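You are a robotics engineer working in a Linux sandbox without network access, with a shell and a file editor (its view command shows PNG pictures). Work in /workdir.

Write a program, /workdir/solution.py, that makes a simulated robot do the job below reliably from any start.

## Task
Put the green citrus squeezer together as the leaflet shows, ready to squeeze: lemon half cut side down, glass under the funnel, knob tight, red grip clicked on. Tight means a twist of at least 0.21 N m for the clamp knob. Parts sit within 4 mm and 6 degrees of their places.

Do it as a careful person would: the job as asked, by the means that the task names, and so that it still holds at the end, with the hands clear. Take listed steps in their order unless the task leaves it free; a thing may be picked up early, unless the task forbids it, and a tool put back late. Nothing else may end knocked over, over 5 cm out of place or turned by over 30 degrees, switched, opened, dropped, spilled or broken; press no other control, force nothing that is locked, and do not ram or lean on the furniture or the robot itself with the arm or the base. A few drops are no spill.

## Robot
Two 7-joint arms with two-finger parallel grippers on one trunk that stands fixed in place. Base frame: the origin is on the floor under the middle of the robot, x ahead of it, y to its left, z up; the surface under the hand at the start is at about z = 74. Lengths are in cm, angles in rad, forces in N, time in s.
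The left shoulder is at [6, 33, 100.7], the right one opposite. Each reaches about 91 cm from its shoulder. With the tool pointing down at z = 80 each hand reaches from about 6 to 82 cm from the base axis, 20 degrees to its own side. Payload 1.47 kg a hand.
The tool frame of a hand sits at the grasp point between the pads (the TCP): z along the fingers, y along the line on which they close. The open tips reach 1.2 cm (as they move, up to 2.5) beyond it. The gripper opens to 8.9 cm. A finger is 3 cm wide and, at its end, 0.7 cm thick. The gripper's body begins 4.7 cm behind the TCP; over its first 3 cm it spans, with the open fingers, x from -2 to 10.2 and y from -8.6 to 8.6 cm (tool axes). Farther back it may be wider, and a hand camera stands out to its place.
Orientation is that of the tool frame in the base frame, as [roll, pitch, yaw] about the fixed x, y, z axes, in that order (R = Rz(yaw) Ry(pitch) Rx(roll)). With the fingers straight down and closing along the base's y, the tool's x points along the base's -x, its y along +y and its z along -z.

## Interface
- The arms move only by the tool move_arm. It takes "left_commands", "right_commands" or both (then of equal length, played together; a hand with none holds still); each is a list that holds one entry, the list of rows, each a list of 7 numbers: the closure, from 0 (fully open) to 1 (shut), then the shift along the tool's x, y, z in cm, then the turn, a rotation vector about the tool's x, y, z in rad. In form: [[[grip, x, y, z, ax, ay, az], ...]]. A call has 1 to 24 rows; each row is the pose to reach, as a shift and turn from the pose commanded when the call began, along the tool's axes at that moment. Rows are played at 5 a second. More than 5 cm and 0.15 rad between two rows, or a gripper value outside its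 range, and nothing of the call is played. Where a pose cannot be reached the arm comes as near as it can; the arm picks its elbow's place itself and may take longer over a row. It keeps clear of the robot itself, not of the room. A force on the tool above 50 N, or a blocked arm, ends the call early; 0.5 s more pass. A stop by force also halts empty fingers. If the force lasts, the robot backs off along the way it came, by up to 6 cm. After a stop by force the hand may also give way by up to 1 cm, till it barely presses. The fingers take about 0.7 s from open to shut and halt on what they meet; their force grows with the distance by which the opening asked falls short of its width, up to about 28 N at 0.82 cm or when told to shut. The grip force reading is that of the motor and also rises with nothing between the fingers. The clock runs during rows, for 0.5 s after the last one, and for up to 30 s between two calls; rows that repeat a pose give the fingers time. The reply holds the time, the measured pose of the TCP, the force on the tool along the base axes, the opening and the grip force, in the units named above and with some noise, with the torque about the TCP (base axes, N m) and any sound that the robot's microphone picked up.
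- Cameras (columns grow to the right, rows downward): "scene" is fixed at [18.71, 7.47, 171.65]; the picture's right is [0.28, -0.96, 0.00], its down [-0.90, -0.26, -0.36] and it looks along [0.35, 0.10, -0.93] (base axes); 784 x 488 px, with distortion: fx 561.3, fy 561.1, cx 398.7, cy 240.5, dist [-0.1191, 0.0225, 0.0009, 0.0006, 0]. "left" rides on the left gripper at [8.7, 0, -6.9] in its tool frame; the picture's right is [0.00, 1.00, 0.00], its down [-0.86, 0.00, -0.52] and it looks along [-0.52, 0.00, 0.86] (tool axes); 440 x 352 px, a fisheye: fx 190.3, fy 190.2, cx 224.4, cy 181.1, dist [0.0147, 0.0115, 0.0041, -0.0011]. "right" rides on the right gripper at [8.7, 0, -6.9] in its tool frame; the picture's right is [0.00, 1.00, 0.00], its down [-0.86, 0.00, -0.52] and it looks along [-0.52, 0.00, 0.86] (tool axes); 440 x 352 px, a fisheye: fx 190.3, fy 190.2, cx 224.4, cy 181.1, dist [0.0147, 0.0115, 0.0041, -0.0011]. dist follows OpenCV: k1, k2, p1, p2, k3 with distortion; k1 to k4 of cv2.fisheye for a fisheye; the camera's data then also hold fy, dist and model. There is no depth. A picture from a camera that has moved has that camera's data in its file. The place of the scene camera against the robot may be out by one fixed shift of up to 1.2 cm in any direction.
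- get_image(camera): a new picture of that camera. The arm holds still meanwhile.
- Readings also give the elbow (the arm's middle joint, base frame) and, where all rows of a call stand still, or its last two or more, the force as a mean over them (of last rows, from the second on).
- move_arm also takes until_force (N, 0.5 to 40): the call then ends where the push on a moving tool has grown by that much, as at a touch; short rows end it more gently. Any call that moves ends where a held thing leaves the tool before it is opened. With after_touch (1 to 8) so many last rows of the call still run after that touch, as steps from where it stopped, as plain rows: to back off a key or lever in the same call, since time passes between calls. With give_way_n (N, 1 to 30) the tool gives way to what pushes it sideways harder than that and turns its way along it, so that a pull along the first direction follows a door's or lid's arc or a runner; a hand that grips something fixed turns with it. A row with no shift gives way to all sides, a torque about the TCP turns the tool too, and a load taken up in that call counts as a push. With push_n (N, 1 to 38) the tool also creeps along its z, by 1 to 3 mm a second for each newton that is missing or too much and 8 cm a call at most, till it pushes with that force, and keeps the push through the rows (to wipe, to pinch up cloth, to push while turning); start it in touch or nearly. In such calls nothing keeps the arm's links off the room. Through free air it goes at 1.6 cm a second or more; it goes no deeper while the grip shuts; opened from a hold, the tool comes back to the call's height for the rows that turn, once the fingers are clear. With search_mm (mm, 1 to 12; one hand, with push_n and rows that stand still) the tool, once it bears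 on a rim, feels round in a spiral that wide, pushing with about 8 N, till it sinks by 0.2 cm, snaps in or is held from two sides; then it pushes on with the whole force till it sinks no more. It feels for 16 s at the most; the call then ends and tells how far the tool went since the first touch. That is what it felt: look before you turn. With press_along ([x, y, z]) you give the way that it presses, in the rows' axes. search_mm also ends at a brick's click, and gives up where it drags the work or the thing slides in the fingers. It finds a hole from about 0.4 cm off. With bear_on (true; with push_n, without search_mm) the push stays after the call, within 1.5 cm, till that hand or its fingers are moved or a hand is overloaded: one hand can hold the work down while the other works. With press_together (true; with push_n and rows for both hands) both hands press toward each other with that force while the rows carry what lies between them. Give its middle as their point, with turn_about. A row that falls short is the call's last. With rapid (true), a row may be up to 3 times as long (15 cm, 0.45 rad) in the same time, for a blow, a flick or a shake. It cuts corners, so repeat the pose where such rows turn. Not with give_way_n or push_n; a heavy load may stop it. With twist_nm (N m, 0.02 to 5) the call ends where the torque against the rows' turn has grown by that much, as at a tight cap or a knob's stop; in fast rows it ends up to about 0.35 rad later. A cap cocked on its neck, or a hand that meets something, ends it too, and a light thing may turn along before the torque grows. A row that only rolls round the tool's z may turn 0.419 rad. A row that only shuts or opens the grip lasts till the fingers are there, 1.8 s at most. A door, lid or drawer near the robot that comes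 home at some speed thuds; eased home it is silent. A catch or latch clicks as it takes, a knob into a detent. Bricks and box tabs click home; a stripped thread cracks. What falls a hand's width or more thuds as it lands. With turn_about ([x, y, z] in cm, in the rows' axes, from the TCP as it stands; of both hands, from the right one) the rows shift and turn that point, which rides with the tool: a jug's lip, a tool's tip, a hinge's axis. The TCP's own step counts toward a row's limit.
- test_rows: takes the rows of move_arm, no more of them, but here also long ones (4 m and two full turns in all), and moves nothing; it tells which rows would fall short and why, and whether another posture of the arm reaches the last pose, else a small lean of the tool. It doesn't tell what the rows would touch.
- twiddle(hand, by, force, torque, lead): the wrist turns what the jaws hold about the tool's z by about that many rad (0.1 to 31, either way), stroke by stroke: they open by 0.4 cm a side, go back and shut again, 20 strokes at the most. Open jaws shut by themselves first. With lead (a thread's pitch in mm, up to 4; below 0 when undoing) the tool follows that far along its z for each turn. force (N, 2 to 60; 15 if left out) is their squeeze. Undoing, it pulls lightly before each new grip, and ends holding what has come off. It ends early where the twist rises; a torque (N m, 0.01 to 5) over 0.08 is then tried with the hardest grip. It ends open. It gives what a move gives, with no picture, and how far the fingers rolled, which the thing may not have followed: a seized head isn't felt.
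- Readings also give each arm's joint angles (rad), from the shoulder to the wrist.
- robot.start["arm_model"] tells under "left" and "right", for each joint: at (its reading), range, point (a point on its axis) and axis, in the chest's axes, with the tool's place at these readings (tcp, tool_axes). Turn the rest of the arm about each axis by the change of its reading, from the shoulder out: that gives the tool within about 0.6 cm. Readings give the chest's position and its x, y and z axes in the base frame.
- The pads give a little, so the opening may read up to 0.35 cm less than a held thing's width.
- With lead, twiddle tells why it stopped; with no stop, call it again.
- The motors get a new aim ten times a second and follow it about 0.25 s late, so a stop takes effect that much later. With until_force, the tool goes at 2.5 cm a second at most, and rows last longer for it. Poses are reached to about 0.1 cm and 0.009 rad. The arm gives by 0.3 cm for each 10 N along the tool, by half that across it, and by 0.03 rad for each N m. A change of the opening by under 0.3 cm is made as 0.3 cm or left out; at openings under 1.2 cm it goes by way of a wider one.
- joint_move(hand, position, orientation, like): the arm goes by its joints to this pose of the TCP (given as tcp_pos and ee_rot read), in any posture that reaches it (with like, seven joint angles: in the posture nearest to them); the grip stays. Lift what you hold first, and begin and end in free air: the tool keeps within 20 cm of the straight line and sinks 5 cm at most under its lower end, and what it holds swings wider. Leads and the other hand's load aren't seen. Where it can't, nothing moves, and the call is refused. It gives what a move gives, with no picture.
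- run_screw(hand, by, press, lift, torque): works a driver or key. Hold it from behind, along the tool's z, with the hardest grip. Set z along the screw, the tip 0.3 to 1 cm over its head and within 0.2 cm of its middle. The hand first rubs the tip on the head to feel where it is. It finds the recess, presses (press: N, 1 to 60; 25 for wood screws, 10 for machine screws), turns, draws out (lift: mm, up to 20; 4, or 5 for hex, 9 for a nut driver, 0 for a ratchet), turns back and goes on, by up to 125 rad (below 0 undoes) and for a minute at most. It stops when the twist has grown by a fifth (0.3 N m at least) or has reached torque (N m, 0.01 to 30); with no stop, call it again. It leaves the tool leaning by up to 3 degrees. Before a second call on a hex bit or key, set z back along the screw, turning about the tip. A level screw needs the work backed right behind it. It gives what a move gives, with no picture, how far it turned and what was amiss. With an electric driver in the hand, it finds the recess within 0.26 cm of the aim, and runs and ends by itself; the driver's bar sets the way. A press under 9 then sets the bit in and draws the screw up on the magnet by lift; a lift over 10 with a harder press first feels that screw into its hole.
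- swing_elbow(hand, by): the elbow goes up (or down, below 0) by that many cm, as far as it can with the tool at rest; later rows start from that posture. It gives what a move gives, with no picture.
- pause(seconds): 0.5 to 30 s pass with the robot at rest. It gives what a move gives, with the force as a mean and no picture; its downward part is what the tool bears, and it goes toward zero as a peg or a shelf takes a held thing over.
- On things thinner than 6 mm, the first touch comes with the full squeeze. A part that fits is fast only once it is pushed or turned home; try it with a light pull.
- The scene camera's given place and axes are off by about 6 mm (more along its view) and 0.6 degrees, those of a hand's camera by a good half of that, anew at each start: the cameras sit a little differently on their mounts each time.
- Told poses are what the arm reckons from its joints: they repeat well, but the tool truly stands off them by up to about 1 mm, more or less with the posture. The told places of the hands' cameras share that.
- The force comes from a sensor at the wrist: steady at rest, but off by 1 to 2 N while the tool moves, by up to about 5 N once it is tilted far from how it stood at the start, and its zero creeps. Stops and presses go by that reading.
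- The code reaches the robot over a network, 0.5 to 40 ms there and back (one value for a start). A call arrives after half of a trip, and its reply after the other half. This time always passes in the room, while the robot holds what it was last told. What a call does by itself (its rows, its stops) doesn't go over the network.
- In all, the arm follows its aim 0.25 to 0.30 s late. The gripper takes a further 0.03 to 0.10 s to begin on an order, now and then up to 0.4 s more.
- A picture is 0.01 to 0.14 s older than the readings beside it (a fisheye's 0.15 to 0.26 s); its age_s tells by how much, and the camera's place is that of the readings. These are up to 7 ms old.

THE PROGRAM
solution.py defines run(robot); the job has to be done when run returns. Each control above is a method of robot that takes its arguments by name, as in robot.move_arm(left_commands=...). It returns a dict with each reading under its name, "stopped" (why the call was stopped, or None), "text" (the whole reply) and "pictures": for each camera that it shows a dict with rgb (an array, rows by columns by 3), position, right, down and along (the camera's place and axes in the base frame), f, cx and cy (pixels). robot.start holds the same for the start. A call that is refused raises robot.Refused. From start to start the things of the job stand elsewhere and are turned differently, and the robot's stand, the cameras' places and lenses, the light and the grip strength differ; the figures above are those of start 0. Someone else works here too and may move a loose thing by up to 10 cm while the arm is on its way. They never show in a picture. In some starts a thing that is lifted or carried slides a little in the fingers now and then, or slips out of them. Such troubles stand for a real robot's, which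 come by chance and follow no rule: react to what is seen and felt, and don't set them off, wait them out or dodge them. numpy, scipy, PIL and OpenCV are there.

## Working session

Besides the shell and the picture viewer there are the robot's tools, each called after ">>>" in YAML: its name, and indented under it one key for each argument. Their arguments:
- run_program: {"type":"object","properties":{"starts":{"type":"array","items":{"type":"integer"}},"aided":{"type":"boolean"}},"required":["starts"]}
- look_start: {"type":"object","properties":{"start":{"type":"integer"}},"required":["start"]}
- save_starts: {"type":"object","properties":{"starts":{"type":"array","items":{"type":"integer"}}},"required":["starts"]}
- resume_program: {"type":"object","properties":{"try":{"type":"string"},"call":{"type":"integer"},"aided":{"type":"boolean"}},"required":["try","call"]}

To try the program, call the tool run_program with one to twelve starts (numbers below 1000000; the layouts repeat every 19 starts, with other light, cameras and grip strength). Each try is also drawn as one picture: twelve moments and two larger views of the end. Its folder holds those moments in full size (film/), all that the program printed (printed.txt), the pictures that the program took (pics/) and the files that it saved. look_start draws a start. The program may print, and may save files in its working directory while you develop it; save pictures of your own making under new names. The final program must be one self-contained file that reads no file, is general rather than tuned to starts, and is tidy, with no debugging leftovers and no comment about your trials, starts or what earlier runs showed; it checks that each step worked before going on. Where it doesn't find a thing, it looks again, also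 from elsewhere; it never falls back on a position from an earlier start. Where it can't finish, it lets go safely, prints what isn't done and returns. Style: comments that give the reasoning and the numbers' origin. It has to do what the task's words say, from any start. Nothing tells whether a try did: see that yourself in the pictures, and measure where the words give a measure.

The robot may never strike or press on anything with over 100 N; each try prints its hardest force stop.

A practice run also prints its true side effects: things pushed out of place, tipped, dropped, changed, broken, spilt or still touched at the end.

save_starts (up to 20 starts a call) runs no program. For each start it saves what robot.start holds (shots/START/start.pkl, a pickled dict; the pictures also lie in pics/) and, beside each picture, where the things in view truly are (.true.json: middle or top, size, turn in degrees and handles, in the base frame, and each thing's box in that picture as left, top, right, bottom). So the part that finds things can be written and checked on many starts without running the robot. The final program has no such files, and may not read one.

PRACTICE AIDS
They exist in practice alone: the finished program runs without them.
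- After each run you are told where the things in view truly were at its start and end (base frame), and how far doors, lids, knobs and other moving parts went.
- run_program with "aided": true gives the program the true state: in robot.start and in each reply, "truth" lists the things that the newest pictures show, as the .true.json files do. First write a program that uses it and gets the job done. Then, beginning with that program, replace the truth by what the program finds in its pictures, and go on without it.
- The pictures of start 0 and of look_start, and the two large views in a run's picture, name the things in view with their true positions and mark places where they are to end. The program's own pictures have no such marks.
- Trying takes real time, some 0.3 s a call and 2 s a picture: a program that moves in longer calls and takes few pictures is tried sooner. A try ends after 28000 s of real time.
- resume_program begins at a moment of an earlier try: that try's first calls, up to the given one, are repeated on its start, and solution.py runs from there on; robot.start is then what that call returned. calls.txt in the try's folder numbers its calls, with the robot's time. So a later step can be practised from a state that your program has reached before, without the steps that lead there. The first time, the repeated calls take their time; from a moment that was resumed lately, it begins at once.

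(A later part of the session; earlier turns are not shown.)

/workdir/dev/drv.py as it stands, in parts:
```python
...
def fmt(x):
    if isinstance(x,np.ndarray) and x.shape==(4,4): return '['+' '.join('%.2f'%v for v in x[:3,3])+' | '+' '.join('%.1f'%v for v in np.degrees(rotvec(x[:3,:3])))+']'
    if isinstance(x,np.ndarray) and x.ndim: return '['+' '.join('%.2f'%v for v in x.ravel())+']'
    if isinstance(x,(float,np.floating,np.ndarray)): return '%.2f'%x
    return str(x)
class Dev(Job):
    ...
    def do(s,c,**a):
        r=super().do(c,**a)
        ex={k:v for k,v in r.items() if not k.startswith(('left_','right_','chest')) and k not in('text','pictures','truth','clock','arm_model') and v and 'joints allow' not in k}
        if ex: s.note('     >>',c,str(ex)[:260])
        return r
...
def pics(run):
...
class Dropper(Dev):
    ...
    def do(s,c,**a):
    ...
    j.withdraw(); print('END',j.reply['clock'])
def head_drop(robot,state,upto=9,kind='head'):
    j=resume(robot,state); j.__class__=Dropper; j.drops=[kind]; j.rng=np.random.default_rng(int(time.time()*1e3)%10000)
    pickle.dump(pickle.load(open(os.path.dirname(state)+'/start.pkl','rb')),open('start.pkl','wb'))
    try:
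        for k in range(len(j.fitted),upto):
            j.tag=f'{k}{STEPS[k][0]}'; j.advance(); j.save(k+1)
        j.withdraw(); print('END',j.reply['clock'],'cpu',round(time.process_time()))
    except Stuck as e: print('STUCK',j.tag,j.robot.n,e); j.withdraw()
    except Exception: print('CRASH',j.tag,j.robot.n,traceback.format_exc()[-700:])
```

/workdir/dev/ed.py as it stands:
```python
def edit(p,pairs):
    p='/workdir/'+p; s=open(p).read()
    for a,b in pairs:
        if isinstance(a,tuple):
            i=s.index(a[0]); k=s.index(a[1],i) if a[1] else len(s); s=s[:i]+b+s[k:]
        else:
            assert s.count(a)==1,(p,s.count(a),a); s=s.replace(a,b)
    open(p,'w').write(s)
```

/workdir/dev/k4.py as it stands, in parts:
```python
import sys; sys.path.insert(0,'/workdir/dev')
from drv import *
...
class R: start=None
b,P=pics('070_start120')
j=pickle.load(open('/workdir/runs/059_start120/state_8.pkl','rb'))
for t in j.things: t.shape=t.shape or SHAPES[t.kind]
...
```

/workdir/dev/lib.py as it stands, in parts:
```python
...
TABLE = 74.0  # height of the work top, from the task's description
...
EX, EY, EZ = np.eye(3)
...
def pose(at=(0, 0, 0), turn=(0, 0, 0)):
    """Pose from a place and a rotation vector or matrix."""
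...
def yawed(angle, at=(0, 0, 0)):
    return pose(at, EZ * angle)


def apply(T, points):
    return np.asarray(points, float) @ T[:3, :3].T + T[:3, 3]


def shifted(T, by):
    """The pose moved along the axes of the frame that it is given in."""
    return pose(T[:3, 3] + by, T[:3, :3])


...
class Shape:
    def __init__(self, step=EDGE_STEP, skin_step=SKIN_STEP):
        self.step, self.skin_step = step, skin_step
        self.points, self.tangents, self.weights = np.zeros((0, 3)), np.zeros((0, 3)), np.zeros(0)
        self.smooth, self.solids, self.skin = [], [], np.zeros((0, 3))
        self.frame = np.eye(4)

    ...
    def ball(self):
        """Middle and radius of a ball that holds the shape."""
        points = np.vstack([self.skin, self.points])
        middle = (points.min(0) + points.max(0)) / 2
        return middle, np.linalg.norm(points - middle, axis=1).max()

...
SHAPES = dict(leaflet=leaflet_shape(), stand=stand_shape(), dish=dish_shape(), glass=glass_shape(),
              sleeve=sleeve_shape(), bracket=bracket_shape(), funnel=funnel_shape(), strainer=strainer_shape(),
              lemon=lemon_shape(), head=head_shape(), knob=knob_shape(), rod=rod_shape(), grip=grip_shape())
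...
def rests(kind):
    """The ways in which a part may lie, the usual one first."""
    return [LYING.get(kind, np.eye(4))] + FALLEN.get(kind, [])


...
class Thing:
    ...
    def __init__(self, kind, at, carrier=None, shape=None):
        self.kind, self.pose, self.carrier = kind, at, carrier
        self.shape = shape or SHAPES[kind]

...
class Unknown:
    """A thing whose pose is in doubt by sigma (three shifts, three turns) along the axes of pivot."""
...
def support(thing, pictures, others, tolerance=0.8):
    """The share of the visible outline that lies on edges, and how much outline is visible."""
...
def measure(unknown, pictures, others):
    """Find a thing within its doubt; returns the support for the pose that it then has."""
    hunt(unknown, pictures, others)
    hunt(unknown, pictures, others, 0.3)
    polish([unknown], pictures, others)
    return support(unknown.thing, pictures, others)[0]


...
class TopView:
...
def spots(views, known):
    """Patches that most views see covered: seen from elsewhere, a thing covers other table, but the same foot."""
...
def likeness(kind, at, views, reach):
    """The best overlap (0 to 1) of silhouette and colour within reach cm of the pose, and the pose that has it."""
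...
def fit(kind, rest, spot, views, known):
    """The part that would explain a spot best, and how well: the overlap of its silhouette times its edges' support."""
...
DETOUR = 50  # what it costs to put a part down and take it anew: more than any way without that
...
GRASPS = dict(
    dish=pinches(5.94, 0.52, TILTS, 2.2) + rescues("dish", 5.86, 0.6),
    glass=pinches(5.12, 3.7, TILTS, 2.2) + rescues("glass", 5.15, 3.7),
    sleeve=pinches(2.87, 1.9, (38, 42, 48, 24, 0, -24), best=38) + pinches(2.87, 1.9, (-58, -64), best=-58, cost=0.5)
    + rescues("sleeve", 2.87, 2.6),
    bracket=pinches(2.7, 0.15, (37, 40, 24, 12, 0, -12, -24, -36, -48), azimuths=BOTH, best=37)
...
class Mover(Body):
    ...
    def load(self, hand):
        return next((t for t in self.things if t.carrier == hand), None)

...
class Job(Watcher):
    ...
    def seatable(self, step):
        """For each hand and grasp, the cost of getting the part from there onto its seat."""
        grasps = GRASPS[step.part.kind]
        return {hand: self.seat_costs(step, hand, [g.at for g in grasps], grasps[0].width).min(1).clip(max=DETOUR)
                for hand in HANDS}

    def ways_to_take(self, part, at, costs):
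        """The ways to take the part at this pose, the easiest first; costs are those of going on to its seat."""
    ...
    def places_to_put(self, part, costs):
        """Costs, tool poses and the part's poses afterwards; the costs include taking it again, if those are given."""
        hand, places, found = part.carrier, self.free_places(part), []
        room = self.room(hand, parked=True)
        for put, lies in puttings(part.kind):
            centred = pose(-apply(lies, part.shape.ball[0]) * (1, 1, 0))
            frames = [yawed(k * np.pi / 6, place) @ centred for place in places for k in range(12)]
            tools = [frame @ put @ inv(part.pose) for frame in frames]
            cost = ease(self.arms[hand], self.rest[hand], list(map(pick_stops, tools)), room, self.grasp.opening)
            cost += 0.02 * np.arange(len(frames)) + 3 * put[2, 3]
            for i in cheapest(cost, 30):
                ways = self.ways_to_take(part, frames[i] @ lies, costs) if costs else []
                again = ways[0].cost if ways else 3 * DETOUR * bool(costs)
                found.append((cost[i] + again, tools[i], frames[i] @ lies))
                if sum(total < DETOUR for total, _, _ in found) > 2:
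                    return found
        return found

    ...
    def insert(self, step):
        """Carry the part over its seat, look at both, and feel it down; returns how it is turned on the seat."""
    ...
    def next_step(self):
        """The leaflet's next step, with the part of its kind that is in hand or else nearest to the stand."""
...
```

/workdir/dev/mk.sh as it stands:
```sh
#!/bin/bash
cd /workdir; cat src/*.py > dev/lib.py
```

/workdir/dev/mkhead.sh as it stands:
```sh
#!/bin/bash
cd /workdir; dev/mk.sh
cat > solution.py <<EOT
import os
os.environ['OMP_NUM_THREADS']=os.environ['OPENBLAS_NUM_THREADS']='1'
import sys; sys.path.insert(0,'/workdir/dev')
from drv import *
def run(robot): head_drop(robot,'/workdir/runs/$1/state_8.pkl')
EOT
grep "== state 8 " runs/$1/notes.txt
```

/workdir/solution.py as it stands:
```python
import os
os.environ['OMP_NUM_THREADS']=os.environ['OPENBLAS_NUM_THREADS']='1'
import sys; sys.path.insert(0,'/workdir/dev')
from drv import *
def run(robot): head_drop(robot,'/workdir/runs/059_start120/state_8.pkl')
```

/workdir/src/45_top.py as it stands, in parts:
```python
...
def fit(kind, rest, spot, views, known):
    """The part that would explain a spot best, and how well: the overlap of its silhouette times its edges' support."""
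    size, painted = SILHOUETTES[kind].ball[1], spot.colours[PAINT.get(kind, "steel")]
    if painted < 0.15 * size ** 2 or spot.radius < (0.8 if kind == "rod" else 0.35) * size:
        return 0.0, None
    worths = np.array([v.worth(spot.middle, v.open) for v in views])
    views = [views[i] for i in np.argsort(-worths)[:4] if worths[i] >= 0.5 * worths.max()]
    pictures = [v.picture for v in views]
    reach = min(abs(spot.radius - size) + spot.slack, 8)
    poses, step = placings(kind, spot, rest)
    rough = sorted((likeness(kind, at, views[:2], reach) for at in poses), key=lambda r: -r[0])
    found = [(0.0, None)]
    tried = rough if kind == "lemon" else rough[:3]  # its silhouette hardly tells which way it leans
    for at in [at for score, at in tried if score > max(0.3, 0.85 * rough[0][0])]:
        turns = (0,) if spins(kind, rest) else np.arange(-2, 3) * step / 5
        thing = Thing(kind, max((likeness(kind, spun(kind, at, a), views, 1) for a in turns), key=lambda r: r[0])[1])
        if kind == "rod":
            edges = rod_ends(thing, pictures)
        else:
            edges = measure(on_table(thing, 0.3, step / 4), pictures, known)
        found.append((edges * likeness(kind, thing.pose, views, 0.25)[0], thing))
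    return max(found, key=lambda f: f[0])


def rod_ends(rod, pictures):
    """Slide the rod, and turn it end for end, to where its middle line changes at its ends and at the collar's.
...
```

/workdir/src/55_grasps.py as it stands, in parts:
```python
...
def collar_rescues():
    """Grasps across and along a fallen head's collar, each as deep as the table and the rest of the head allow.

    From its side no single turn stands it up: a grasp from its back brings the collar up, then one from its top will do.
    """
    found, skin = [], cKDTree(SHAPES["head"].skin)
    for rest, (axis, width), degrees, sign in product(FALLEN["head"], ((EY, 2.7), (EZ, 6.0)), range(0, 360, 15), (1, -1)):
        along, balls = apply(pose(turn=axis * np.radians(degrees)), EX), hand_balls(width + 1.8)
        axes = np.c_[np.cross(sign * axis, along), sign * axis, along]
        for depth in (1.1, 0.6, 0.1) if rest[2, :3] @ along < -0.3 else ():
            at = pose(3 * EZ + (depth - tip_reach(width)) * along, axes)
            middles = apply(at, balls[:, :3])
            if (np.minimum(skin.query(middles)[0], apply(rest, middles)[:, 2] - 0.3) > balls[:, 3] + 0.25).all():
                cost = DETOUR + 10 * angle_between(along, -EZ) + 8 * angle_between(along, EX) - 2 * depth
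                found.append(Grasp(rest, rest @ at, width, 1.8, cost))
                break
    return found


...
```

```bash
cd /workdir && export OMP_NUM_THREADS=1 OPENBLAS_NUM_THREADS=1 && python3 - <<'EOT'
import sys; sys.path.insert(0,'dev')
from ed import edit
edit('src/90_job.py',[("3 * put[2, 3]","3 * (put - lies)[2, 3]")])
EOT
dev/mk.sh; cat > dev/k5.py <<'EOT'
import sys; sys.path.insert(0,'/workdir/dev')
from drv import *
import lib
b,P=pics('070_start120')
j=pickle.load(open('/workdir/runs/%s/state_8.pkl'%(sys.argv[1] if len(sys.argv)>1 else '059_start120'),'rb'))
for t in j.things: t.shape=t.shape or SHAPES[t.kind]
j.note=lambda *a:None
step=j.next_step(); part=step.part; home=part.pose.copy()
costs=j.seatable(step)
G=GRASPS['head']; R_=rests('head')
def rest_at(at): return int(np.argmax([at[2,:3]@r[2,:3] for r in R_]))
j.reply=P[75].read
rng=np.random.default_rng(0)
mid=apply(home,part.shape.ball[0])
for r in range(1,8):
  for trial in range(2):
    at=yawed(rng.uniform(0,6.28),TABLE*EZ)@R_[r]; part.pose=shifted(at,(mid-apply(at,part.shape.ball[0]))*(1,1,0)); part.carrier=None
    out=[f'rest {r}']; t0=time.process_time()
    for _ in range(4):
        ways=j.ways_to_take(part,part.pose,costs)
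        if not ways: out.append('NO WAY'); break
        w=ways[0]
        if w.cost<DETOUR: out.append('direct'); break
        j.grasp=w.grasp; part.pose=inv(w.grasp.at); part.carrier=w.hand
        pl=sorted(j.places_to_put(part,costs),key=lambda p:p[0])
        if not pl: out.append('NO PUT'); break
        part.pose,part.carrier=pl[0][2],None
        out.append(f'g{G.index(w.grasp)} {w.hand[0]} {w.cost:.0f} -> {rest_at(part.pose)} ({pl[0][0]:.0f})')
    print(*out,'| cpu',round(time.process_time()-t0),flush=True)
EOT
timeout 570 python3 dev/k5.py
```

```text
rest 1 g36 l 112 -> 0 (1) direct | cpu 2
rest 1 g30 l 114 -> 1 (113) g37 l 112 -> 0 (1) direct | cpu 51
rest 2 g87 r 116 -> 2 (114) g72 r 112 -> 0 (1) direct | cpu 35
rest 2 g87 l 116 -> 2 (113) g73 l 112 -> 0 (1) direct | cpu 52
rest 3 g104 l 128 -> 3 (125) g108 l 124 -> 1 (113) g37 l 112 -> 0 (1) direct | cpu 39
rest 3 g104 l 129 -> 3 (125) g108 l 124 -> 1 (113) g37 l 112 -> 0 (1) direct | cpu 38
rest 4 g120 l 135 -> 4 (126) g110 r 125 -> 2 (114) g73 l 112 -> 0 (1) direct | cpu 62
rest 4 g120 r 133 -> 4 (127) g110 l 125 -> 2 (113) g73 l 112 -> 0 (1) direct | cpu 75
rest 5 g130 r 137 -> 4 (127) g110 l 125 -> 2 (113) g73 l 112 -> 0 (1) direct | cpu 75
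rest 5 g122 l 126 -> 2 (113) g73 l 112 -> 0 (1) direct | cpu 55
rest 6 g142 r 128 -> 1 (113) g37 l 112 -> 0 (1) direct | cpu 48
```

```bash
cd /workdir && dev/mkhead.sh 059_start120
```

```text
 288 p65     611 == state 8 call 288 cpu 56
```

>>> resume_program:
  try: "059_start120"
  call: 288
  aided: true

```text
start 120: the program ran to its end; ended at 681 s after 27 calls; force stops 0; side effects: none; picture: runs/071_start120/film.png
truly, at the start (base frame, cm): squeezer stand middle [53.7, 10.1, 85.8], turned -86.0 degrees; drip dish middle [41.7, 45.8, 74.7], turned -154.0 degrees; juice glass middle [37.2, 22.9, 76.8], turned 176.0 degrees; spacer sleeve middle [48.9, 25.6, 76.4], turned -32.0 degrees; spacer sleeve middle [65.7, 17.0, 76.4], turned 166.0 degrees; funnel bracket middle [61.5, 40.0, 74.9], turned -27.0 degrees; juice funnel middle [59.2, 26.6, 76.2], turned -24.0 degrees; round strainer middle [39.4, 7.6, 74.8], turned 0.0 degrees; small lemon half middle [52.6, -11.3, 75.7], turned -15.0 degrees; squeezer head middle [53.2, -2.6, 78.1], turned 88.0 degrees; lever rod middle [61.4, -14.2, 74.7], turned 65.0 degrees; clamp knob middle [36.6, -19.7, 75.0], turned -129.0 degrees; lever grip middle [39.3, -1.1, 75.2], turned -81.0 degrees; crank knob middle [41.2, 60.5, 75.6], turned -90.0 degrees; crown nut middle [50.2, 60.5, 74.8], turned -90.0 degrees
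truly, at the end (base frame, cm): squeezer stand middle [53.7, 10.1, 85.8], turned -86.0 degrees; drip dish middle [52.4, 10.0, 76.1], turned -89.0 degrees; juice glass middle [52.6, 10.1, 78.5], turned 114.0 degrees; spacer sleeve middle [58.4, 10.4, 87.8], turned -17.0 degrees; spacer sleeve middle [58.5, 10.4, 81.2], turned 169.0 degrees; funnel bracket middle [54.1, 10.1, 84.4], turned -86.0 degrees; juice funnel middle [52.3, 10.0, 84.2], turned -49.0 degrees; round strainer middle [52.3, 9.9, 86.6], turned 17.0 degrees; small lemon half middle [52.2, 10.1, 87.7], turned -29.0 degrees; squeezer head middle [44.5, 10.8, 77.3], turned -139.0 degrees; lever rod middle [61.4, -14.2, 74.7], turned 65.0 degrees; clamp knob middle [36.6, -19.7, 75.0], turned -129.0 degrees; lever grip middle [39.3, -1.1, 75.2], turned -81.0 degrees; crank knob middle [41.2, 60.5, 75.6], turned -90.0 degrees; crown nut middle [50.2, 60.5, 74.8], turned -90.0 degrees; mill paddle middle [40.2, 71.0, 78.7], turned -90.0 degrees
304 8head the head not where expected None ['thud']
313 8head the head has fallen off None ['thud']
313 8head no hand gets at the head None ['thud']
313 8head no hand gets at the head None ['thud']
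313 8head no hand gets at the head None ['thud']
313 8head no hand gets at the head None ['thud']
313 8head no hand gets at the head None ['thud']
313 8head no hand gets at the head None ['thud']
STUCK 8head 313 no hand gets at the head
```

```bash
cd /workdir && cut -c1-200 runs/071_start120/notes.txt | sed -n 8,30p; ls runs/071_start120/pics | tail -8
```

```text
 300 p68     635 hold 58.22 59.86 [-0.02 -0.00 0.02 | 0.0 -0.2 0.0] [-0.02 -0.00 0.01]
 300 p68     635        true-mine [-0.14 0.11 -0.01] yaw 88.0 tilt 0
 301 p68     638      >> move_arm {'heard': 'thud'}
 301 p68     638 DROP head 6 [49.32 -3.12 101.13]
 304 p68     646 TROUBLE the head not where expected None ['thud']
 304 p68     646 seated 0 0.00 [0.00 0.00 0.00] 0.00
 309 p70     660 seated 2 0.18 [-0.42 0.51 -0.02] 0.00
 313 p72     667        true-mine [-0.06 -0.61 1.00] yaw -139.0 tilt 85 | stand true-mine [-0.05 0.05 -0.30] yaw -86.0 tilt 0
 313 p72     667 TROUBLE the head has fallen off None ['thud']
 313 p72     667 TROUBLE no hand gets at the head None ['thud']
 313 p72     667 TROUBLE no hand gets at the head None ['thud']
 313 p72     667 TROUBLE no hand gets at the head None ['thud']
 313 p72     667 TROUBLE no hand gets at the head None ['thud']
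 313 p72     667 TROUBLE no hand gets at the head None ['thud']
 313 p72     667 TROUBLE no hand gets at the head None ['thud']
351_left.json
351_left.png
354_left.json
354_left.png
356_left.json
356_left.png
358_left.json
358_left.png
```

View /workdir/runs/071_start120/film.png

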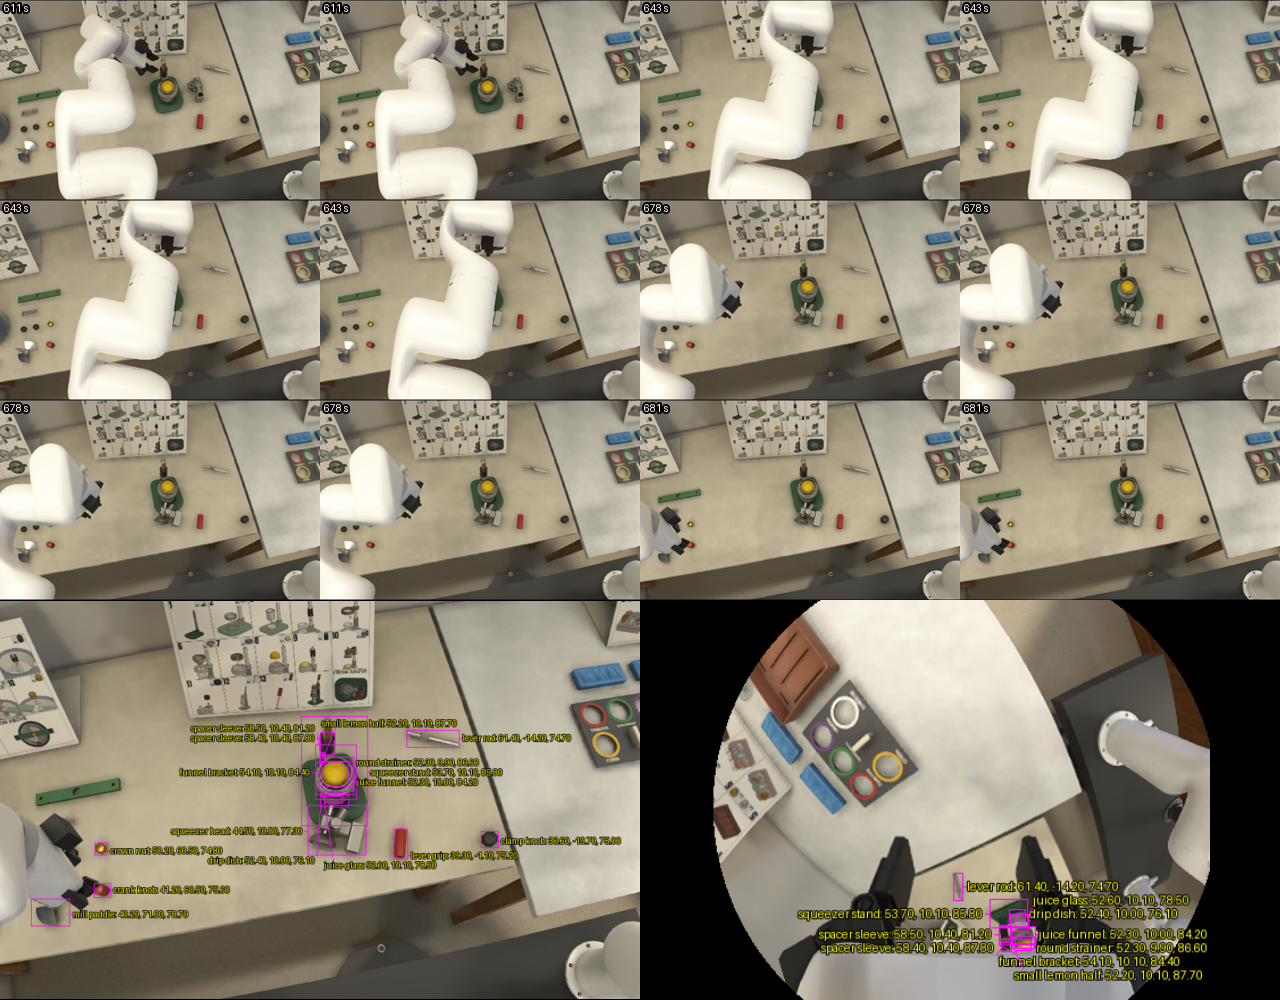

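```bash
cd /workdir && for r in runs/04[4-9]* runs/05[0-9]* runs/061* runs/068*; do n=$(grep -c "" $r/calls.txt); th=$(grep -ci "thud" $r/calls.txt); t=$(grep -h "TROUBLE\|SLID\|DROP" $r/notes.txt 2>/dev/null | cut -c17-60 | sed 's/ None.*//; s/TROUBLE the //; s/ not where expected/?/' | tr '\n' ';' | tr -s ' ' | cut -c1-130); echo "${r#runs/} $n $th $t"; done; head -5 runs/068_start130/calls.txt | cut -c1-200
```

```text
044_start81 251 0 
045_start100 561 0  stand?;
045_start101 586 0  stand?; SLID; grip lies the other way round N;
045_start102 781 0  stand?; left hand can't leave the table; left hand can't leave the table; TROUBLE no way for the left hand; TROUBLE no way for th
045_start103 578 0 
045_start104 545 0  SLID; grip?; grip lies the other way round N;
045_start105 290 0  TROUBLE no way for the left hand; TROUBLE no way for the left hand; TROUBLE no way for the left hand; TROUBLE no way for the left
046_start100 93 0 
047_start105 188 0 
048_start102 245 0  TROUBLE no way for the left hand;
049_start102 208 0 
050_start102 225 0 
051_start102 390 0  strainer? Non;
052_start104 179 0 
053_start104 271 0 
054_start104 268 0 
055_start100 280 0 
056_start106 574 0  SLID; SLID; SLID;
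056_start107 573 0  funnel?; SLID; SLID;
056_start108 634 0  dish?; sleeve?;
056_start109 654 0 
056_start110 546 0 
056_start111 560 0  bracket?; lemon?;
057_start112 546 0  SLID;
057_start113 724 0  funnel?; SLID; knob doesn't get tight; rod doesn't go home;
057_start114 525 0 
057_start115 543 0  grip lies the other way round N;
057_start116 553 0  stand?; SLID;
057_start117 653 0  stand?;
058_start115 536 0  grip lies the other way round N;
059_start118 575 0  dish?;
059_start119 626 0  stand?; SLID; bracket doesn't go home; SLID;
059_start120 585 0 
059_start121 583 0  SLID; bracket?; SLID; SLID;
059_start122 607 0 
059_start123 552 0  SLID; lemon?; lemon?;
061_start124 558 0 
061_start125 570 0 
061_start126 534 0 
061_start127 583 0 
061_start128 603 0 
061_start129 558 0 
068_start130 565 0 
068_start131 583 0 
068_start132 741 0 
068_start133 810 0 
068_start134 529 0 
068_start135 546 0 
1 0.8 s move_arm
2 1.6 s move_arm
3 7.0 s move_arm
4 11.0 s move_arm
5 16.4 s move_arm
```

```bash
cd /workdir && for r in runs/0[1-5]*; do [ -f $r/notes.txt ] && grep -q DROP $r/notes.txt && continue; [ -f $r/notes.txt ] && grep -v "true-mine\|>>" $r/notes.txt | grep -B1 "TROUBLE.*not where" | grep -v "^--" | paste - - | awk -v r=${r#runs/} '{print r, $0}' | tr -s ' \t' ' ' | sed 's/not where expected None//; s/\[[-0-9. |]*\]//g' | cut -c1-130; done | grep -v " hover \| near \| stand " | tail -30
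```

```text
025_start2 551 p87 1041 TROUBLE the right hand met something on its way None  552 p87 1043 TROUBLE the grip  
026_start38 77 p22 223 closed glass 5.11 27.60 81 p23 226 TROUBLE the glass  
026_start38 189 p51 399 closed lemon 4.37 22.00 191 p51 401 TROUBLE the lemon  
026_start41 256 p70 604 closed sleeve 0.00 22.80 258 p70 608 TROUBLE the sleeve  
026_start42 62 p19 203 closed dish 0.00 20.30 64 p19 206 TROUBLE the dish  
026_start44 379 p68 848 twist 3.91 0.07 3.08 0 385 p68 860 TROUBLE the knob  
026_start44 736 p187 2018 closed knob 0.00 22.40 738 p187 2021 TROUBLE the knob  
026_start45 91 p29 332 closed dish 0.00 23.00 93 p29 335 TROUBLE the dish  
026_start45 203 p57 548 hold 113.50 114.56   205 p57 552 TROUBLE the funnel  ['thud']
028_start54 238 p59 617 closed strainer 6.24 28.10 242 p60 621 TROUBLE the strainer  
033_start59 259 p67 654 hold 45.67 46.26   262 p67 664 TROUBLE the lemon  ['thud']
037_start79 213 p54 524 closed strainer 0.00 23.20 215 p54 527 TROUBLE the strainer  
037_start81 230 p59 519 hold 41.82 49.24   232 p59 525 TROUBLE the lemon  
037_start82 153 p44 362 TROUBLE the bracket   
038_start94 277 p64 626 hold 41.35 46.27   279 p64 629 TROUBLE the lemon  
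038_start98 253 p60 608 hold 44.35 48.59   255 p60 610 TROUBLE the lemon  
038_start98 346 p80 803 closed knob 0.00 21.00 348 p80 806 TROUBLE the knob  
045_start102 318 p78 772 TROUBLE the strainer  ['thud'] 
056_start107 179 p46 442 closed funnel 7.01 28.20 183 p47 446 TROUBLE the funnel  
056_start108 61 p19 181 closed dish 0.00 22.30 63 p19 185 TROUBLE the dish  
056_start108 284 p67 647 hold 57.63 57.16   286 p67 651 TROUBLE the sleeve  ['thud']
056_start111 134 p37 310 hold 147.78 149.31   136 p37 312 TROUBLE the bracket  
056_start111 255 p63 570 hold 47.46 56.97   257 p63 575 TROUBLE the lemon  
057_start113 158 p41 367 hold 102.63 103.19   160 p41 373 TROUBLE the funnel  ['thud']
059_start118 67 p19 203 closed dish 0.00 20.20 69 p19 206 TROUBLE the dish  
059_start123 243 p59 565 hold 43.11 48.15   245 p59 570 TROUBLE the lemon  ['thud']
059_start123 266 p64 608 hold 41.88 48.59   268 p64 615 TROUBLE the lemon  ['thud']
```

```bash
cd /workdir && python3 - <<'EOT'
import re
s=open('dev/drv.py').read()
s=s.replace("def head_drop(robot,state,upto=9,kind='head'):","class Fixed:\n    def __init__(s,k): s.k=k\n    def integers(s,a,b): return s.k\ndef head_drop(robot,state,k=3,upto=9,kind='head'):")
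s=s.replace("j.drops=[kind]; j.rng=np.random.default_rng(int(time.time()*1e3)%10000)","j.drops=[kind]; j.rng=Fixed(k)")
open('dev/drv.py','w').write(s)
s=open('dev/mkhead.sh').read().replace("state_8.pkl')","state_8.pkl',${2:-3})")
open('dev/mkhead.sh','w').write(s)
EOT
dev/mkhead.sh 059_start120 3; tail -1 solution.py
```

```text
 288 p65     611 == state 8 call 288 cpu 56
def run(robot): head_drop(robot,'/workdir/runs/059_start120/state_8.pkl',3)
```

>>> resume_program:
  try: "059_start120"
  call: 288
  aided: true

```text
start 120: the program ran to its end; ended at 1192 s after 145 calls; force stops 0; side effects: none; picture: runs/072_start120/film.png
truly, at the start (base frame, cm): squeezer stand middle [53.7, 10.1, 85.8], turned -86.0 degrees; drip dish middle [41.7, 45.8, 74.7], turned -154.0 degrees; juice glass middle [37.2, 22.9, 76.8], turned 176.0 degrees; spacer sleeve middle [48.9, 25.6, 76.4], turned -32.0 degrees; spacer sleeve middle [65.7, 17.0, 76.4], turned 166.0 degrees; funnel bracket middle [61.5, 40.0, 74.9], turned -27.0 degrees; juice funnel middle [59.2, 26.6, 76.2], turned -24.0 degrees; round strainer middle [39.4, 7.6, 74.8], turned 0.0 degrees; small lemon half middle [52.6, -11.3, 75.7], turned -15.0 degrees; squeezer head middle [53.2, -2.6, 78.1], turned 88.0 degrees; lever rod middle [61.4, -14.2, 74.7], turned 65.0 degrees; clamp knob middle [36.6, -19.7, 75.0], turned -129.0 degrees; lever grip middle [39.3, -1.1, 75.2], turned -81.0 degrees; crank knob middle [41.2, 60.5, 75.6], turned -90.0 degrees; crown nut middle [50.2, 60.5, 74.8], turned -90.0 degrees
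truly, at the end (base frame, cm): squeezer stand middle [53.7, 10.1, 85.8], turned -86.0 degrees; drip dish middle [52.3, 10.0, 76.1], turned -90.0 degrees; juice glass middle [52.3, 10.1, 78.5], turned 119.0 degrees; spacer sleeve middle [58.4, 10.4, 87.8], turned -17.0 degrees; spacer sleeve middle [58.5, 10.4, 81.2], turned 169.0 degrees; funnel bracket middle [54.1, 10.1, 84.4], turned -86.0 degrees; juice funnel middle [52.3, 10.0, 84.2], turned -49.0 degrees; round strainer middle [52.3, 9.9, 86.6], turned 17.0 degrees; small lemon half middle [52.2, 10.1, 87.7], turned -29.0 degrees; squeezer head middle [44.6, -1.7, 77.5], turned 2.0 degrees; lever rod middle [61.4, -14.2, 74.7], turned 65.0 degrees; clamp knob middle [36.6, -19.7, 75.0], turned -129.0 degrees; lever grip middle [39.1, -1.4, 75.2], turned -108.0 degrees; crank knob middle [41.2, 60.5, 75.6], turned -90.0 degrees; crown nut middle [50.2, 60.5, 74.8], turned -90.0 degrees; mill paddle middle [40.2, 71.0, 78.7], turned -90.0 degrees
304 8head the head not where expected None []
313 8head the head has fallen off None []
318 8head the head not where expected None []
331 8head the head not where expected None []
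395 8head the head not where expected None []
408 8head the head not where expected None []
420 8head the head not where expected None []
430 8head the head not where expected None []
STUCK 8head 430 the head not where expected
```

```bash
cd /workdir && cut -c1-170 runs/072_start120/notes.txt | sed -n '10,$p' | grep -v "  near\|>> move"
```

```text
 301 p68     637 DROP head 3 [49.33 -3.11 92.25]
 304 p68     646 TROUBLE the head not where expected None []
 304 p68     646 seated 0 0.00 [0.00 0.00 0.00] 0.00
 309 p70     660 seated 2 0.17 [0.54 -0.29 0.28] 0.00
 313 p72     666        true-mine [-0.21 0.51 0.37] yaw 2.0 tilt 88 | stand true-mine [-0.05 0.05 -0.30] yaw -86.0 tilt 0
 313 p72     666 TROUBLE the head has fallen off None []
 317 p72     686 reach head right 110 8 [34.10 -0.06 80.41] tilt 57.41 cost 124.19
 318 p73     686 hover head 0.31 [0.09 0.04 0.76 | -3.9 7.5 0.0]
 318 p73     686        true-mine [-0.21 0.51 0.37] yaw 2.0 tilt 88
 318 p73     686 TROUBLE the head not where expected None []
 330 p75     734 reach head left 73 8 [36.80 -2.57 85.10] tilt 63.27 cost 112.28
 331 p76     734 hover head 0.16 [-0.14 0.25 -0.12 | 1.0 0.6 0.2]
 331 p76     734        true-mine [0.38 -0.76 -0.27] yaw 2.0 tilt 88
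 331 p76     734 TROUBLE the head not where expected None []
 394 p96    1060 reach head right 110 8 [34.80 1.89 80.46] tilt 57.01 cost 124.18
 395 p97    1060 hover head 0.38 [-0.30 -0.12 0.06 | -0.3 0.5 0.0]
 395 p97    1060        true-mine [-0.46 0.24 0.38] yaw 2.0 tilt 88
 395 p97    1060 TROUBLE the head not where expected None []
 407 p99    1108 reach head left 73 8 [36.38 -3.49 85.05] tilt 63.13 cost 112.28
 408 p100   1108 hover head 0.16 [-0.29 0.18 0.99 | 2.6 1.7 0.6]
 408 p100   1108        true-mine [0.86 0.32 -0.28] yaw 2.0 tilt 88
 408 p100   1108 TROUBLE the head not where expected None []
 419 p102   1150 reach head right 110 8 [34.65 0.48 80.36] tilt 57.53 cost 124.18
 420 p103   1150 hover head 0.28 [-0.03 -0.02 0.36 | -1.6 3.1 -0.0]
 420 p103   1150        true-mine [-0.67 0.59 0.35] yaw 2.0 tilt 88
 420 p103   1150 TROUBLE the head not where expected None []
 429 p105   1183 reach head right 110 8 [34.71 0.43 80.39] tilt 57.01 cost 124.18
 430 p106   1183 hover head 0.26 [0.40 0.19 0.33 | -1.6 3.1 -0.0]
 430 p106   1183        true-mine [-0.64 0.65 0.34] yaw 2.0 tilt 88
 430 p106   1183 TROUBLE the head not where expected None []
```

View /workdir/runs/072_start120/film.png

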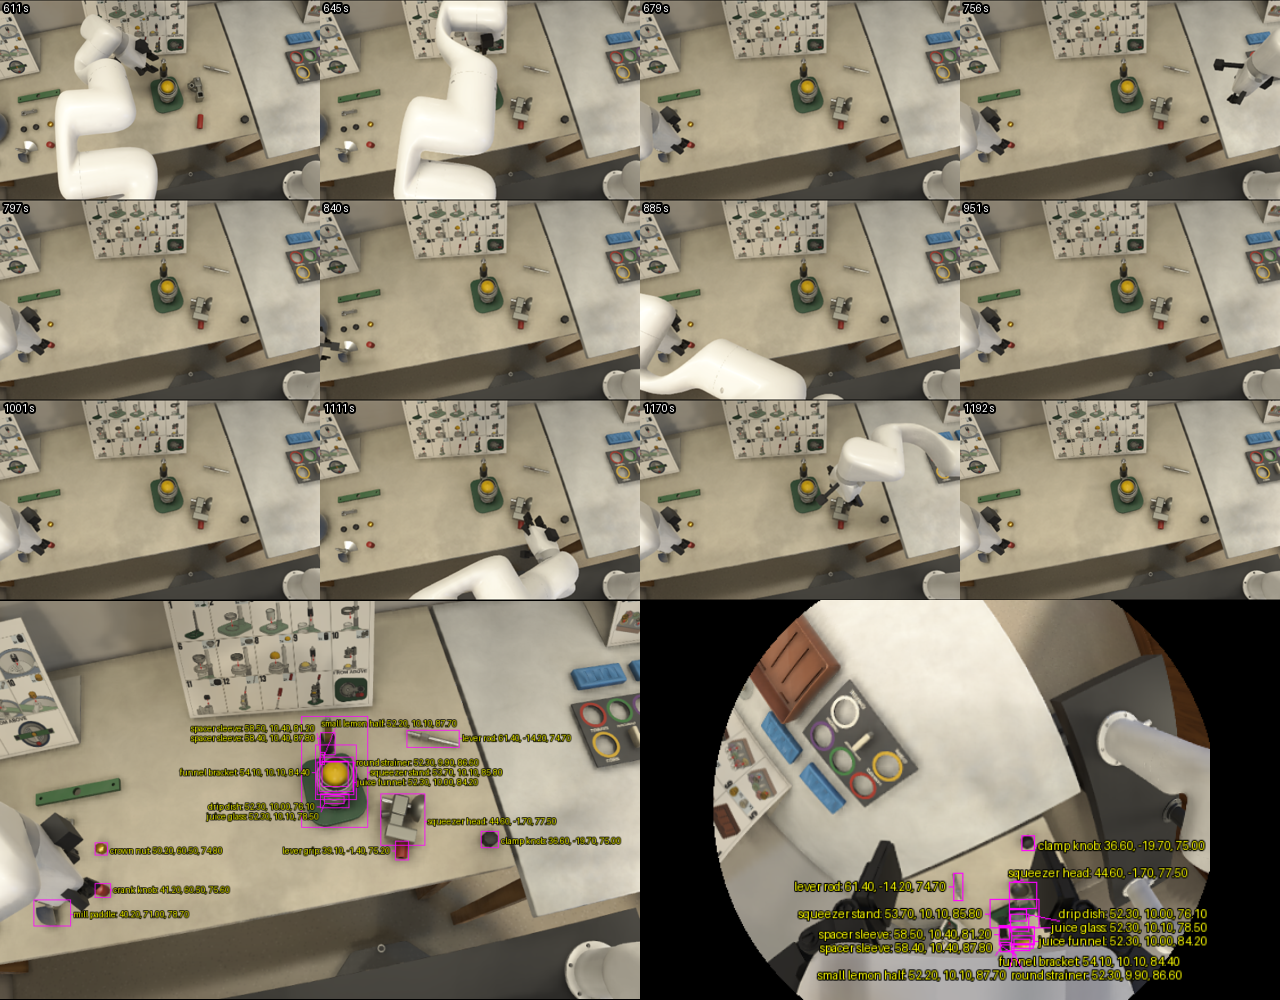

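```bash
cd /workdir && sed -n '/^class Unknown/,$p' src/40_vision.py; cat dev/k1.py
```

```text
class Unknown:
    """A thing whose pose is in doubt by sigma (three shifts, three turns) along the axes of pivot."""

    def __init__(self, thing, sigma, pivot=None):
        self.thing, self.start = thing, thing.pose.copy()
        self.sigma = np.maximum(np.array(sigma, float), 1e-5)
        self.pivot = pose(thing.middle) if pivot is None else pivot
        self.x = np.zeros(6)

    def move(self, by):
        self.x = self.x + by
        self.thing.pose = self.pivot @ pose(self.x[:3], self.x[3:]) @ inv(self.pivot) @ self.start

    @property
    def moved_pivot(self):
        return self.pivot @ pose(self.x[:3])


def sightings(thing, pictures, others):
    found = [Sighting(thing, picture, others) for picture in pictures
             if thing.kind != "hand" or picture.camera.name == thing.carrier]
    return [s for s in found if len(s.points) >= 6]


def support(thing, pictures, others, tolerance=0.8):
    """The share of the visible outline that lies on edges, and how much outline is visible."""
    hit = total = 0.0
    for s in sightings(thing, pictures, others):
        _, quality, exact = s.picture.edges_across(s.uv, s.normals, 2)
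        hit += s.weights @ (quality * np.exp(-0.5 * (exact / tolerance) ** 2)).max(1)
        total += s.weights.sum()
    return hit / (total + 1e-6), total


def hunt(unknown, pictures, others, scale=1.0):
    """Try many poses within the doubt and take the one whose outline meets most edges."""
    sigma, tables = unknown.sigma * scale, []
    for s in sightings(unknown.thing, pictures, others):
        every = slice(None, None, 1 + len(s.points) // 160)
        rate = s.linearised(unknown.moved_pivot)[1][every]
        reach = min(24.0, 2 + 2.2 * np.linalg.norm(rate * sigma, axis=1).max())
        steps, quality, _ = s.picture.edges_across(s.uv[every], s.normals[every], reach)
        tables.append((rate, steps, quality * (s.weights[every] * every.step)[:, None], reach))
    if not tables:
        return
    draws = np.random.default_rng(0).normal(size=(700, 6))
    draws[0] = 0
    seeds = np.zeros((1, 6))
    for spread in (1.1, 0.4, 0.15):
        moves = (seeds[:, None] + draws[:700 // len(seeds)] * sigma * spread).reshape(-1, 6)
        score = np.zeros(len(moves))
        for rate, steps, quality, reach in tables:
            blur = 2 * max(0.7, reach * spread / 12)  # in half pixels
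            kernel = np.exp(-0.5 * (np.arange(-int(3 * blur), int(3 * blur) + 1) / blur) ** 2)
            near = ndimage.grey_dilation(np.log(quality + 1e-6), structure=np.log(kernel)[None], mode="nearest")
            index = np.clip(np.rint((moves @ rate.T - steps[0]) * 2).astype(int), 0, len(steps) - 1)
            score += np.exp(near)[np.arange(len(rate)), index].sum(1)
        score *= 1 - 0.004 * (((moves + unknown.x) / unknown.sigma) ** 2).sum(1)
        seeds = moves[np.argsort(-score)[:7]]
    unknown.move(seeds[0])


def nearest_edges(sighting, uv, width):
    """Offsets to the edges that lie within about width pixels of the outline, and how much each counts."""
    _, quality, exact = sighting.picture.edges_across(uv, sighting.normals, 2 * width)
    liking = quality * np.exp(-0.5 * (exact / width) ** 2)
    return exact[np.arange(len(uv)), liking.argmax(1)], sighting.weights * liking.max(1)


def own_fit(sighting, uv, width):
    """Offsets to where the outline was found in this picture alone; far-off finds count less."""
    offset = ((sighting.uv - uv) * sighting.normals).sum(1)
    return offset, sighting.weights / (1 + np.mean(offset ** 2) / width ** 2) ** 2


def adjust(unknowns, cameras, seen, match, width):
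    """One least-squares step for several things at once and for the cameras' mounts; returns their covariance."""
    # The mounts are told to be off by about 3 mm (more along the view) and 0.35 degrees.
    doubts = [u.sigma for u in unknowns] + [np.array([0.3, 0.3, 0.5, 0.007, 0.007, 0.007])] * len(cameras)
    state = [u.x for u in unknowns] + [np.r_[c.fix[:3, 3], rotvec(c.fix[:3, :3])] for c in cameras]
    normal = np.diag(np.concatenate(doubts) ** -2.0)
    pull = -normal @ np.concatenate(state)
    for i, s in seen:
        uv, rate, by_camera = s.linearised(unknowns[i].moved_pivot)
        offset, weight = match(s, uv, width)
        columns = np.arange(6 * i, 6 * i + 6)
        if s.picture.camera in cameras:
            j = 6 * (len(unknowns) + cameras.index(s.picture.camera))
            columns, rate = np.r_[columns, j:j + 6], np.c_[rate, by_camera]
        normal[np.ix_(columns, columns)] += rate.T @ (rate * weight[:, None])
        pull[columns] += rate.T @ (weight * offset)
    step = np.linalg.solve(normal, pull).reshape(-1, 6)
    for u, by in zip(unknowns, step):
        u.move(by)
    for camera, by in zip(cameras, step[len(unknowns):]):
        camera.fix = camera.fix @ pose(by[:3], by[3:])
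    return np.linalg.inv(normal)


def polish(unknowns, pictures, others, cameras=(), widths=(1.6, 1.1, 0.8, 0.7)):
    for k, width in enumerate(widths):
        if k % 2 == 0:
            seen = [(i, s) for i, u in enumerate(unknowns) for s in sightings(u.thing, pictures, others)]
        covariance = adjust(unknowns, cameras, seen, nearest_edges, width)
    return covariance


def calibrate(unknowns, pictures, others, cameras, doubt):
    """Find each outline in each picture by itself, then move things and mounts until all the finds agree."""
    seen = []
    for (i, u), picture in product(enumerate(unknowns), pictures):
        kept = u.thing.pose
        free = Unknown(u.thing, (doubt, doubt, doubt, 0.015, 0.015, 0.03))
        if sightings(u.thing, [picture], others) and measure(free, [picture], others) > 0.4:
            seen += [(i, s) for s in sightings(u.thing, [picture], others)]
        u.thing.pose = kept
    for width in (12, 6, 3, 2, 1.2, 0.8):
        adjust(unknowns, cameras, seen, own_fit, width)
    polish(unknowns, pictures, others, cameras, (1.3, 1.1, 0.9, 0.8, 0.7, 0.7))


def measure(unknown, pictures, others):
    """Find a thing within its doubt; returns the support for the pose that it then has."""
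    hunt(unknown, pictures, others)
    hunt(unknown, pictures, others, 0.3)
    polish([unknown], pictures, others)
    return support(unknown.thing, pictures, others)[0]


def on_table(thing, shift, turn):
    """The doubt of a thing that rests on the table: the told heights are good to about 1 mm."""
    return Unknown(thing, (shift, shift, 0.04, 0, 0, 0 if spins(thing.kind, thing.pose) else turn))


def open_fingers(hand):
    """The open fingers as a landmark: they tie a camera's mount to its tool."""
    fingers = Thing("hand", np.eye(4), hand, hand_shape(round(FULL_GAP, 1)))
    return Unknown(fingers, (0.04, 0.02, 0.04, 0, 0, 0), np.eye(4))
from drv import *
import json
from PIL import Image
def job133():
    j=pickle.load(open('/workdir/runs/069_start133/state_6.pkl','rb'))
    for t in j.things: t.shape=t.shape or SHAPES[t.kind]
    ref=[t for t in j.things if t.kind=='stand'][0]
    j0=pickle.load(open('/workdir/runs/069_start133/state_0.pkl','rb'))
    j.move_stand(j0.stand.pose)
    return j
def pic(j,name,gap=7.0,run='068_start133'):
    d=json.load(open(f'/workdir/runs/{run}/pics/{name}.json')); d['rgb']=np.array(Image.open(f'/workdir/runs/{run}/pics/{name}.png').convert('RGB'))
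    h=name.split('_')[1]
    p=Picture(d,j.cameras[h],{k:j.parks[k][0] for k in HANDS},{k:gap for k in HANDS},{k:j.arms[k].whole(j.rest[k],8) for k in HANDS})
    p.loads=[]; return p
if __name__=='__main__':
    j=job133(); p=pic(j,'355_left')
    for t in j.loose+[j.stand]:
        print(t.kind,t.middle.round(1),np.round(support(t,[p],j.things,1.5),2),np.round(support(t,[p],j.things,0.8),2))
    v=TopView(p)
    for s in spots([v],j.known): print(s.middle,s.radius,s.solid,s.depths.max())
    top=j.top; v.explain(j.known,top); odd=(v.paints['odd']>140)&v.open
    print([ (GRID[c].mean(0).round(1),c.sum()*CELL**2) for c in patches(grown(grown(odd,-0.5),0.5),2)])
```

```bash
cd /workdir && export OMP_NUM_THREADS=1 OPENBLAS_NUM_THREADS=1 && cat > dev/k6.py <<'EOT'
import sys; sys.path.insert(0,'/workdir/dev')
from drv import *
import lib
R_=rests('head')
for run,sets in (('070_start120',[(71,72)]),('071_start120',[(71,72)]),('072_start120',[(71,72),(74,75),(98,99),(101,102),(104,105)])):
    b,P=pics(run)
    for ns in sets:
        ps=[P[n] for n in ns]; known=[t for t in ps[-1].things if t.kind not in('head','other')]
        tr=[t for t in ps[-1].truth if 'head' in t['name']][0]
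        views=[TopView(p) for p in ps]
        sp=spots(views,known); spot=min(sp,key=lambda s:np.linalg.norm((s.middle-tr['centre'])[:2]))
        out=[]
        t0=time.process_time()
        for k,r in enumerate(R_):
            sc,th=fit('head',r,spot,views,known)
            if th is None: continue
            e0=support(th,ps,known)[0]
            for s in (1,0.5): e=measure(Unknown(th,s*np.array((0.4,0.4,0.4,0.13,0.13,0.1))),ps,known)
            out.append((e*likeness('head',th.pose,views,0.25)[0],k,sc,e0,e,th))
        out.sort(key=lambda o:-o[0])
        print(run,ns,'truth',tr['centre'],tr['tilt'],'cpu',round(time.process_time()-t0))
        for s,k,sc,e0,e,th in out[:3]: print('   ',k,'%.2f -> %.2f  edges %.2f -> %.2f'%(sc,s,e0,e),fmt(np.array(tr['centre'])-th.middle),'up',fmt(th.pose[2,:3]),'low %.2f'%(apply(th.pose,th.shape.skin)[:,2].min()-TABLE))
EOT
python3 dev/k6.py
```

```text
070_start120 (71, 72) truth [41.9, -1.8, 77.1] 90 cpu 5
    4 0.33 -> 0.36  edges 0.45 -> 0.47 [0.17 -0.04 -0.07] up [0.51 -0.86 0.06] low -0.48
    5 0.16 -> 0.22  edges 0.25 -> 0.32 [-0.35 0.12 -0.79] up [0.15 -0.96 0.24] low 0.35
    2 0.17 -> 0.19  edges 0.33 -> 0.38 [-0.12 -1.47 -1.22] up [-0.87 -0.43 -0.23] low 0.38
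071_start120 (71, 72) truth [44.5, 10.8, 77.3] 85 cpu 5
    3 0.25 -> 0.28  edges 0.31 -> 0.36 [-0.03 -0.49 1.18] up [-0.08 0.94 -0.32] low -0.46
    1 0.18 -> 0.24  edges 0.25 -> 0.34 [1.34 0.49 -0.40] up [-0.99 -0.04 -0.15] low -0.90
    4 0.22 -> 0.23  edges 0.29 -> 0.30 [1.85 -1.00 0.22] up [0.56 -0.81 -0.16] low -0.83
072_start120 (71, 72) truth [44.6, -1.7, 77.5] 88 cpu 5
    5 0.22 -> 0.44  edges 0.29 -> 0.53 [0.02 0.07 -0.19] up [0.04 -0.99 0.10] low 0.11
    4 0.28 -> 0.42  edges 0.38 -> 0.51 [0.03 0.14 0.06] up [0.09 -0.99 0.09] low -0.10
    1 0.23 -> 0.27  edges 0.37 -> 0.43 [-0.41 1.07 -1.13] up [-0.95 -0.09 -0.29] low 0.52
072_start120 (74, 75) truth [44.6, -1.7, 77.5] 88 cpu 5
    4 0.25 -> 0.42  edges 0.33 -> 0.50 [-0.02 0.12 0.05] up [0.07 -0.99 0.11] low -0.12
    5 0.22 -> 0.42  edges 0.28 -> 0.50 [-0.01 0.12 0.04] up [0.07 -0.99 0.11] low -0.10
    2 0.30 -> 0.29  edges 0.43 -> 0.42 [0.41 -0.81 -0.50] up [-0.83 -0.52 -0.19] low 0.22
072_start120 (98, 99) truth [44.6, -1.7, 77.5] 88 cpu 5
    4 0.26 -> 0.40  edges 0.32 -> 0.48 [-0.02 0.12 0.08] up [0.07 -0.99 0.11] low -0.15
    5 0.21 -> 0.32  edges 0.28 -> 0.39 [0.11 -0.24 -0.44] up [0.02 -0.98 0.18] low 0.30
    2 0.28 -> 0.28  edges 0.41 -> 0.41 [0.92 0.48 -0.44] up [-0.75 -0.63 -0.21] low -0.01
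072_start120 (101, 102) truth [44.6, -1.7, 77.5] 88 cpu 5
    5 0.22 -> 0.41  edges 0.29 -> 0.50 [-0.04 0.12 0.16] up [0.08 -0.99 0.11] low -0.22
    4 0.25 -> 0.41  edges 0.33 -> 0.50 [-0.04 0.12 0.16] up [0.07 -0.99 0.11] low -0.22
    2 0.24 -> 0.24  edges 0.35 -> 0.37 [1.11 0.75 -0.73] up [-0.82 -0.51 -0.25] low 0.38
072_start120 (104, 105) truth [44.6, -1.7, 77.5] 88 cpu 5
    4 0.26 -> 0.41  edges 0.34 -> 0.49 [-0.03 0.13 0.08] up [0.07 -0.99 0.10] low -0.14
    5 0.22 -> 0.29  edges 0.28 -> 0.37 [-0.72 0.20 0.42] up [0.24 -0.95 0.21] low -0.36
    0 0.17 -> 0.23  edges 0.25 -> 0.34 [-0.66 -0.59 0.11] up [0.09 -0.06 0.99] low -1.16
```

```bash
cd /workdir && python3 - <<'EOT'
import sys; sys.path.insert(0,'dev')
from ed import edit
edit('src/45_top.py',[("""            edges = rod_ends(thing, pictures)
""","""            edges = rod_ends(thing, pictures)
        elif kind == "head" and rest[2, 2] < 0.9:
            # Fallen, it may lean on another thing. Its many edges tell how, but such freedom also flatters a wrong fit.
            for doubt in np.outer((1, 0.5), (0.4, 0.4, 0.4, 0.13, 0.13, 0.1)):
                edges = 0.8 * measure(Unknown(thing, doubt), pictures, known)
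""")])
edit('src/55_grasps.py',[("""    From its side no single turn stands it up: a grasp from its back brings the collar up, then one from its top will do.
""","""    From its side no single turn stands it up: a grasp from its back brings the collar up, then one from its top does.
"""),("""    found, skin = [], cKDTree(SHAPES["head"].skin)
    for rest, (axis, width), degrees, sign in product(FALLEN["head"], ((EY, 2.7), (EZ, 6.0)), range(0, 360, 15), (1, -1)):
""","""    found, skin, spans = [], cKDTree(SHAPES["head"].skin), ((EY, 2.7), (EZ, 6.0))
    for rest, (axis, width), degrees, sign in product(FALLEN["head"], spans, range(0, 360, 15), (1, -1)):
""")])
EOT
dev/mkhead.sh 059_start120 3
```

```text
 288 p65     611 == state 8 call 288 cpu 56
```

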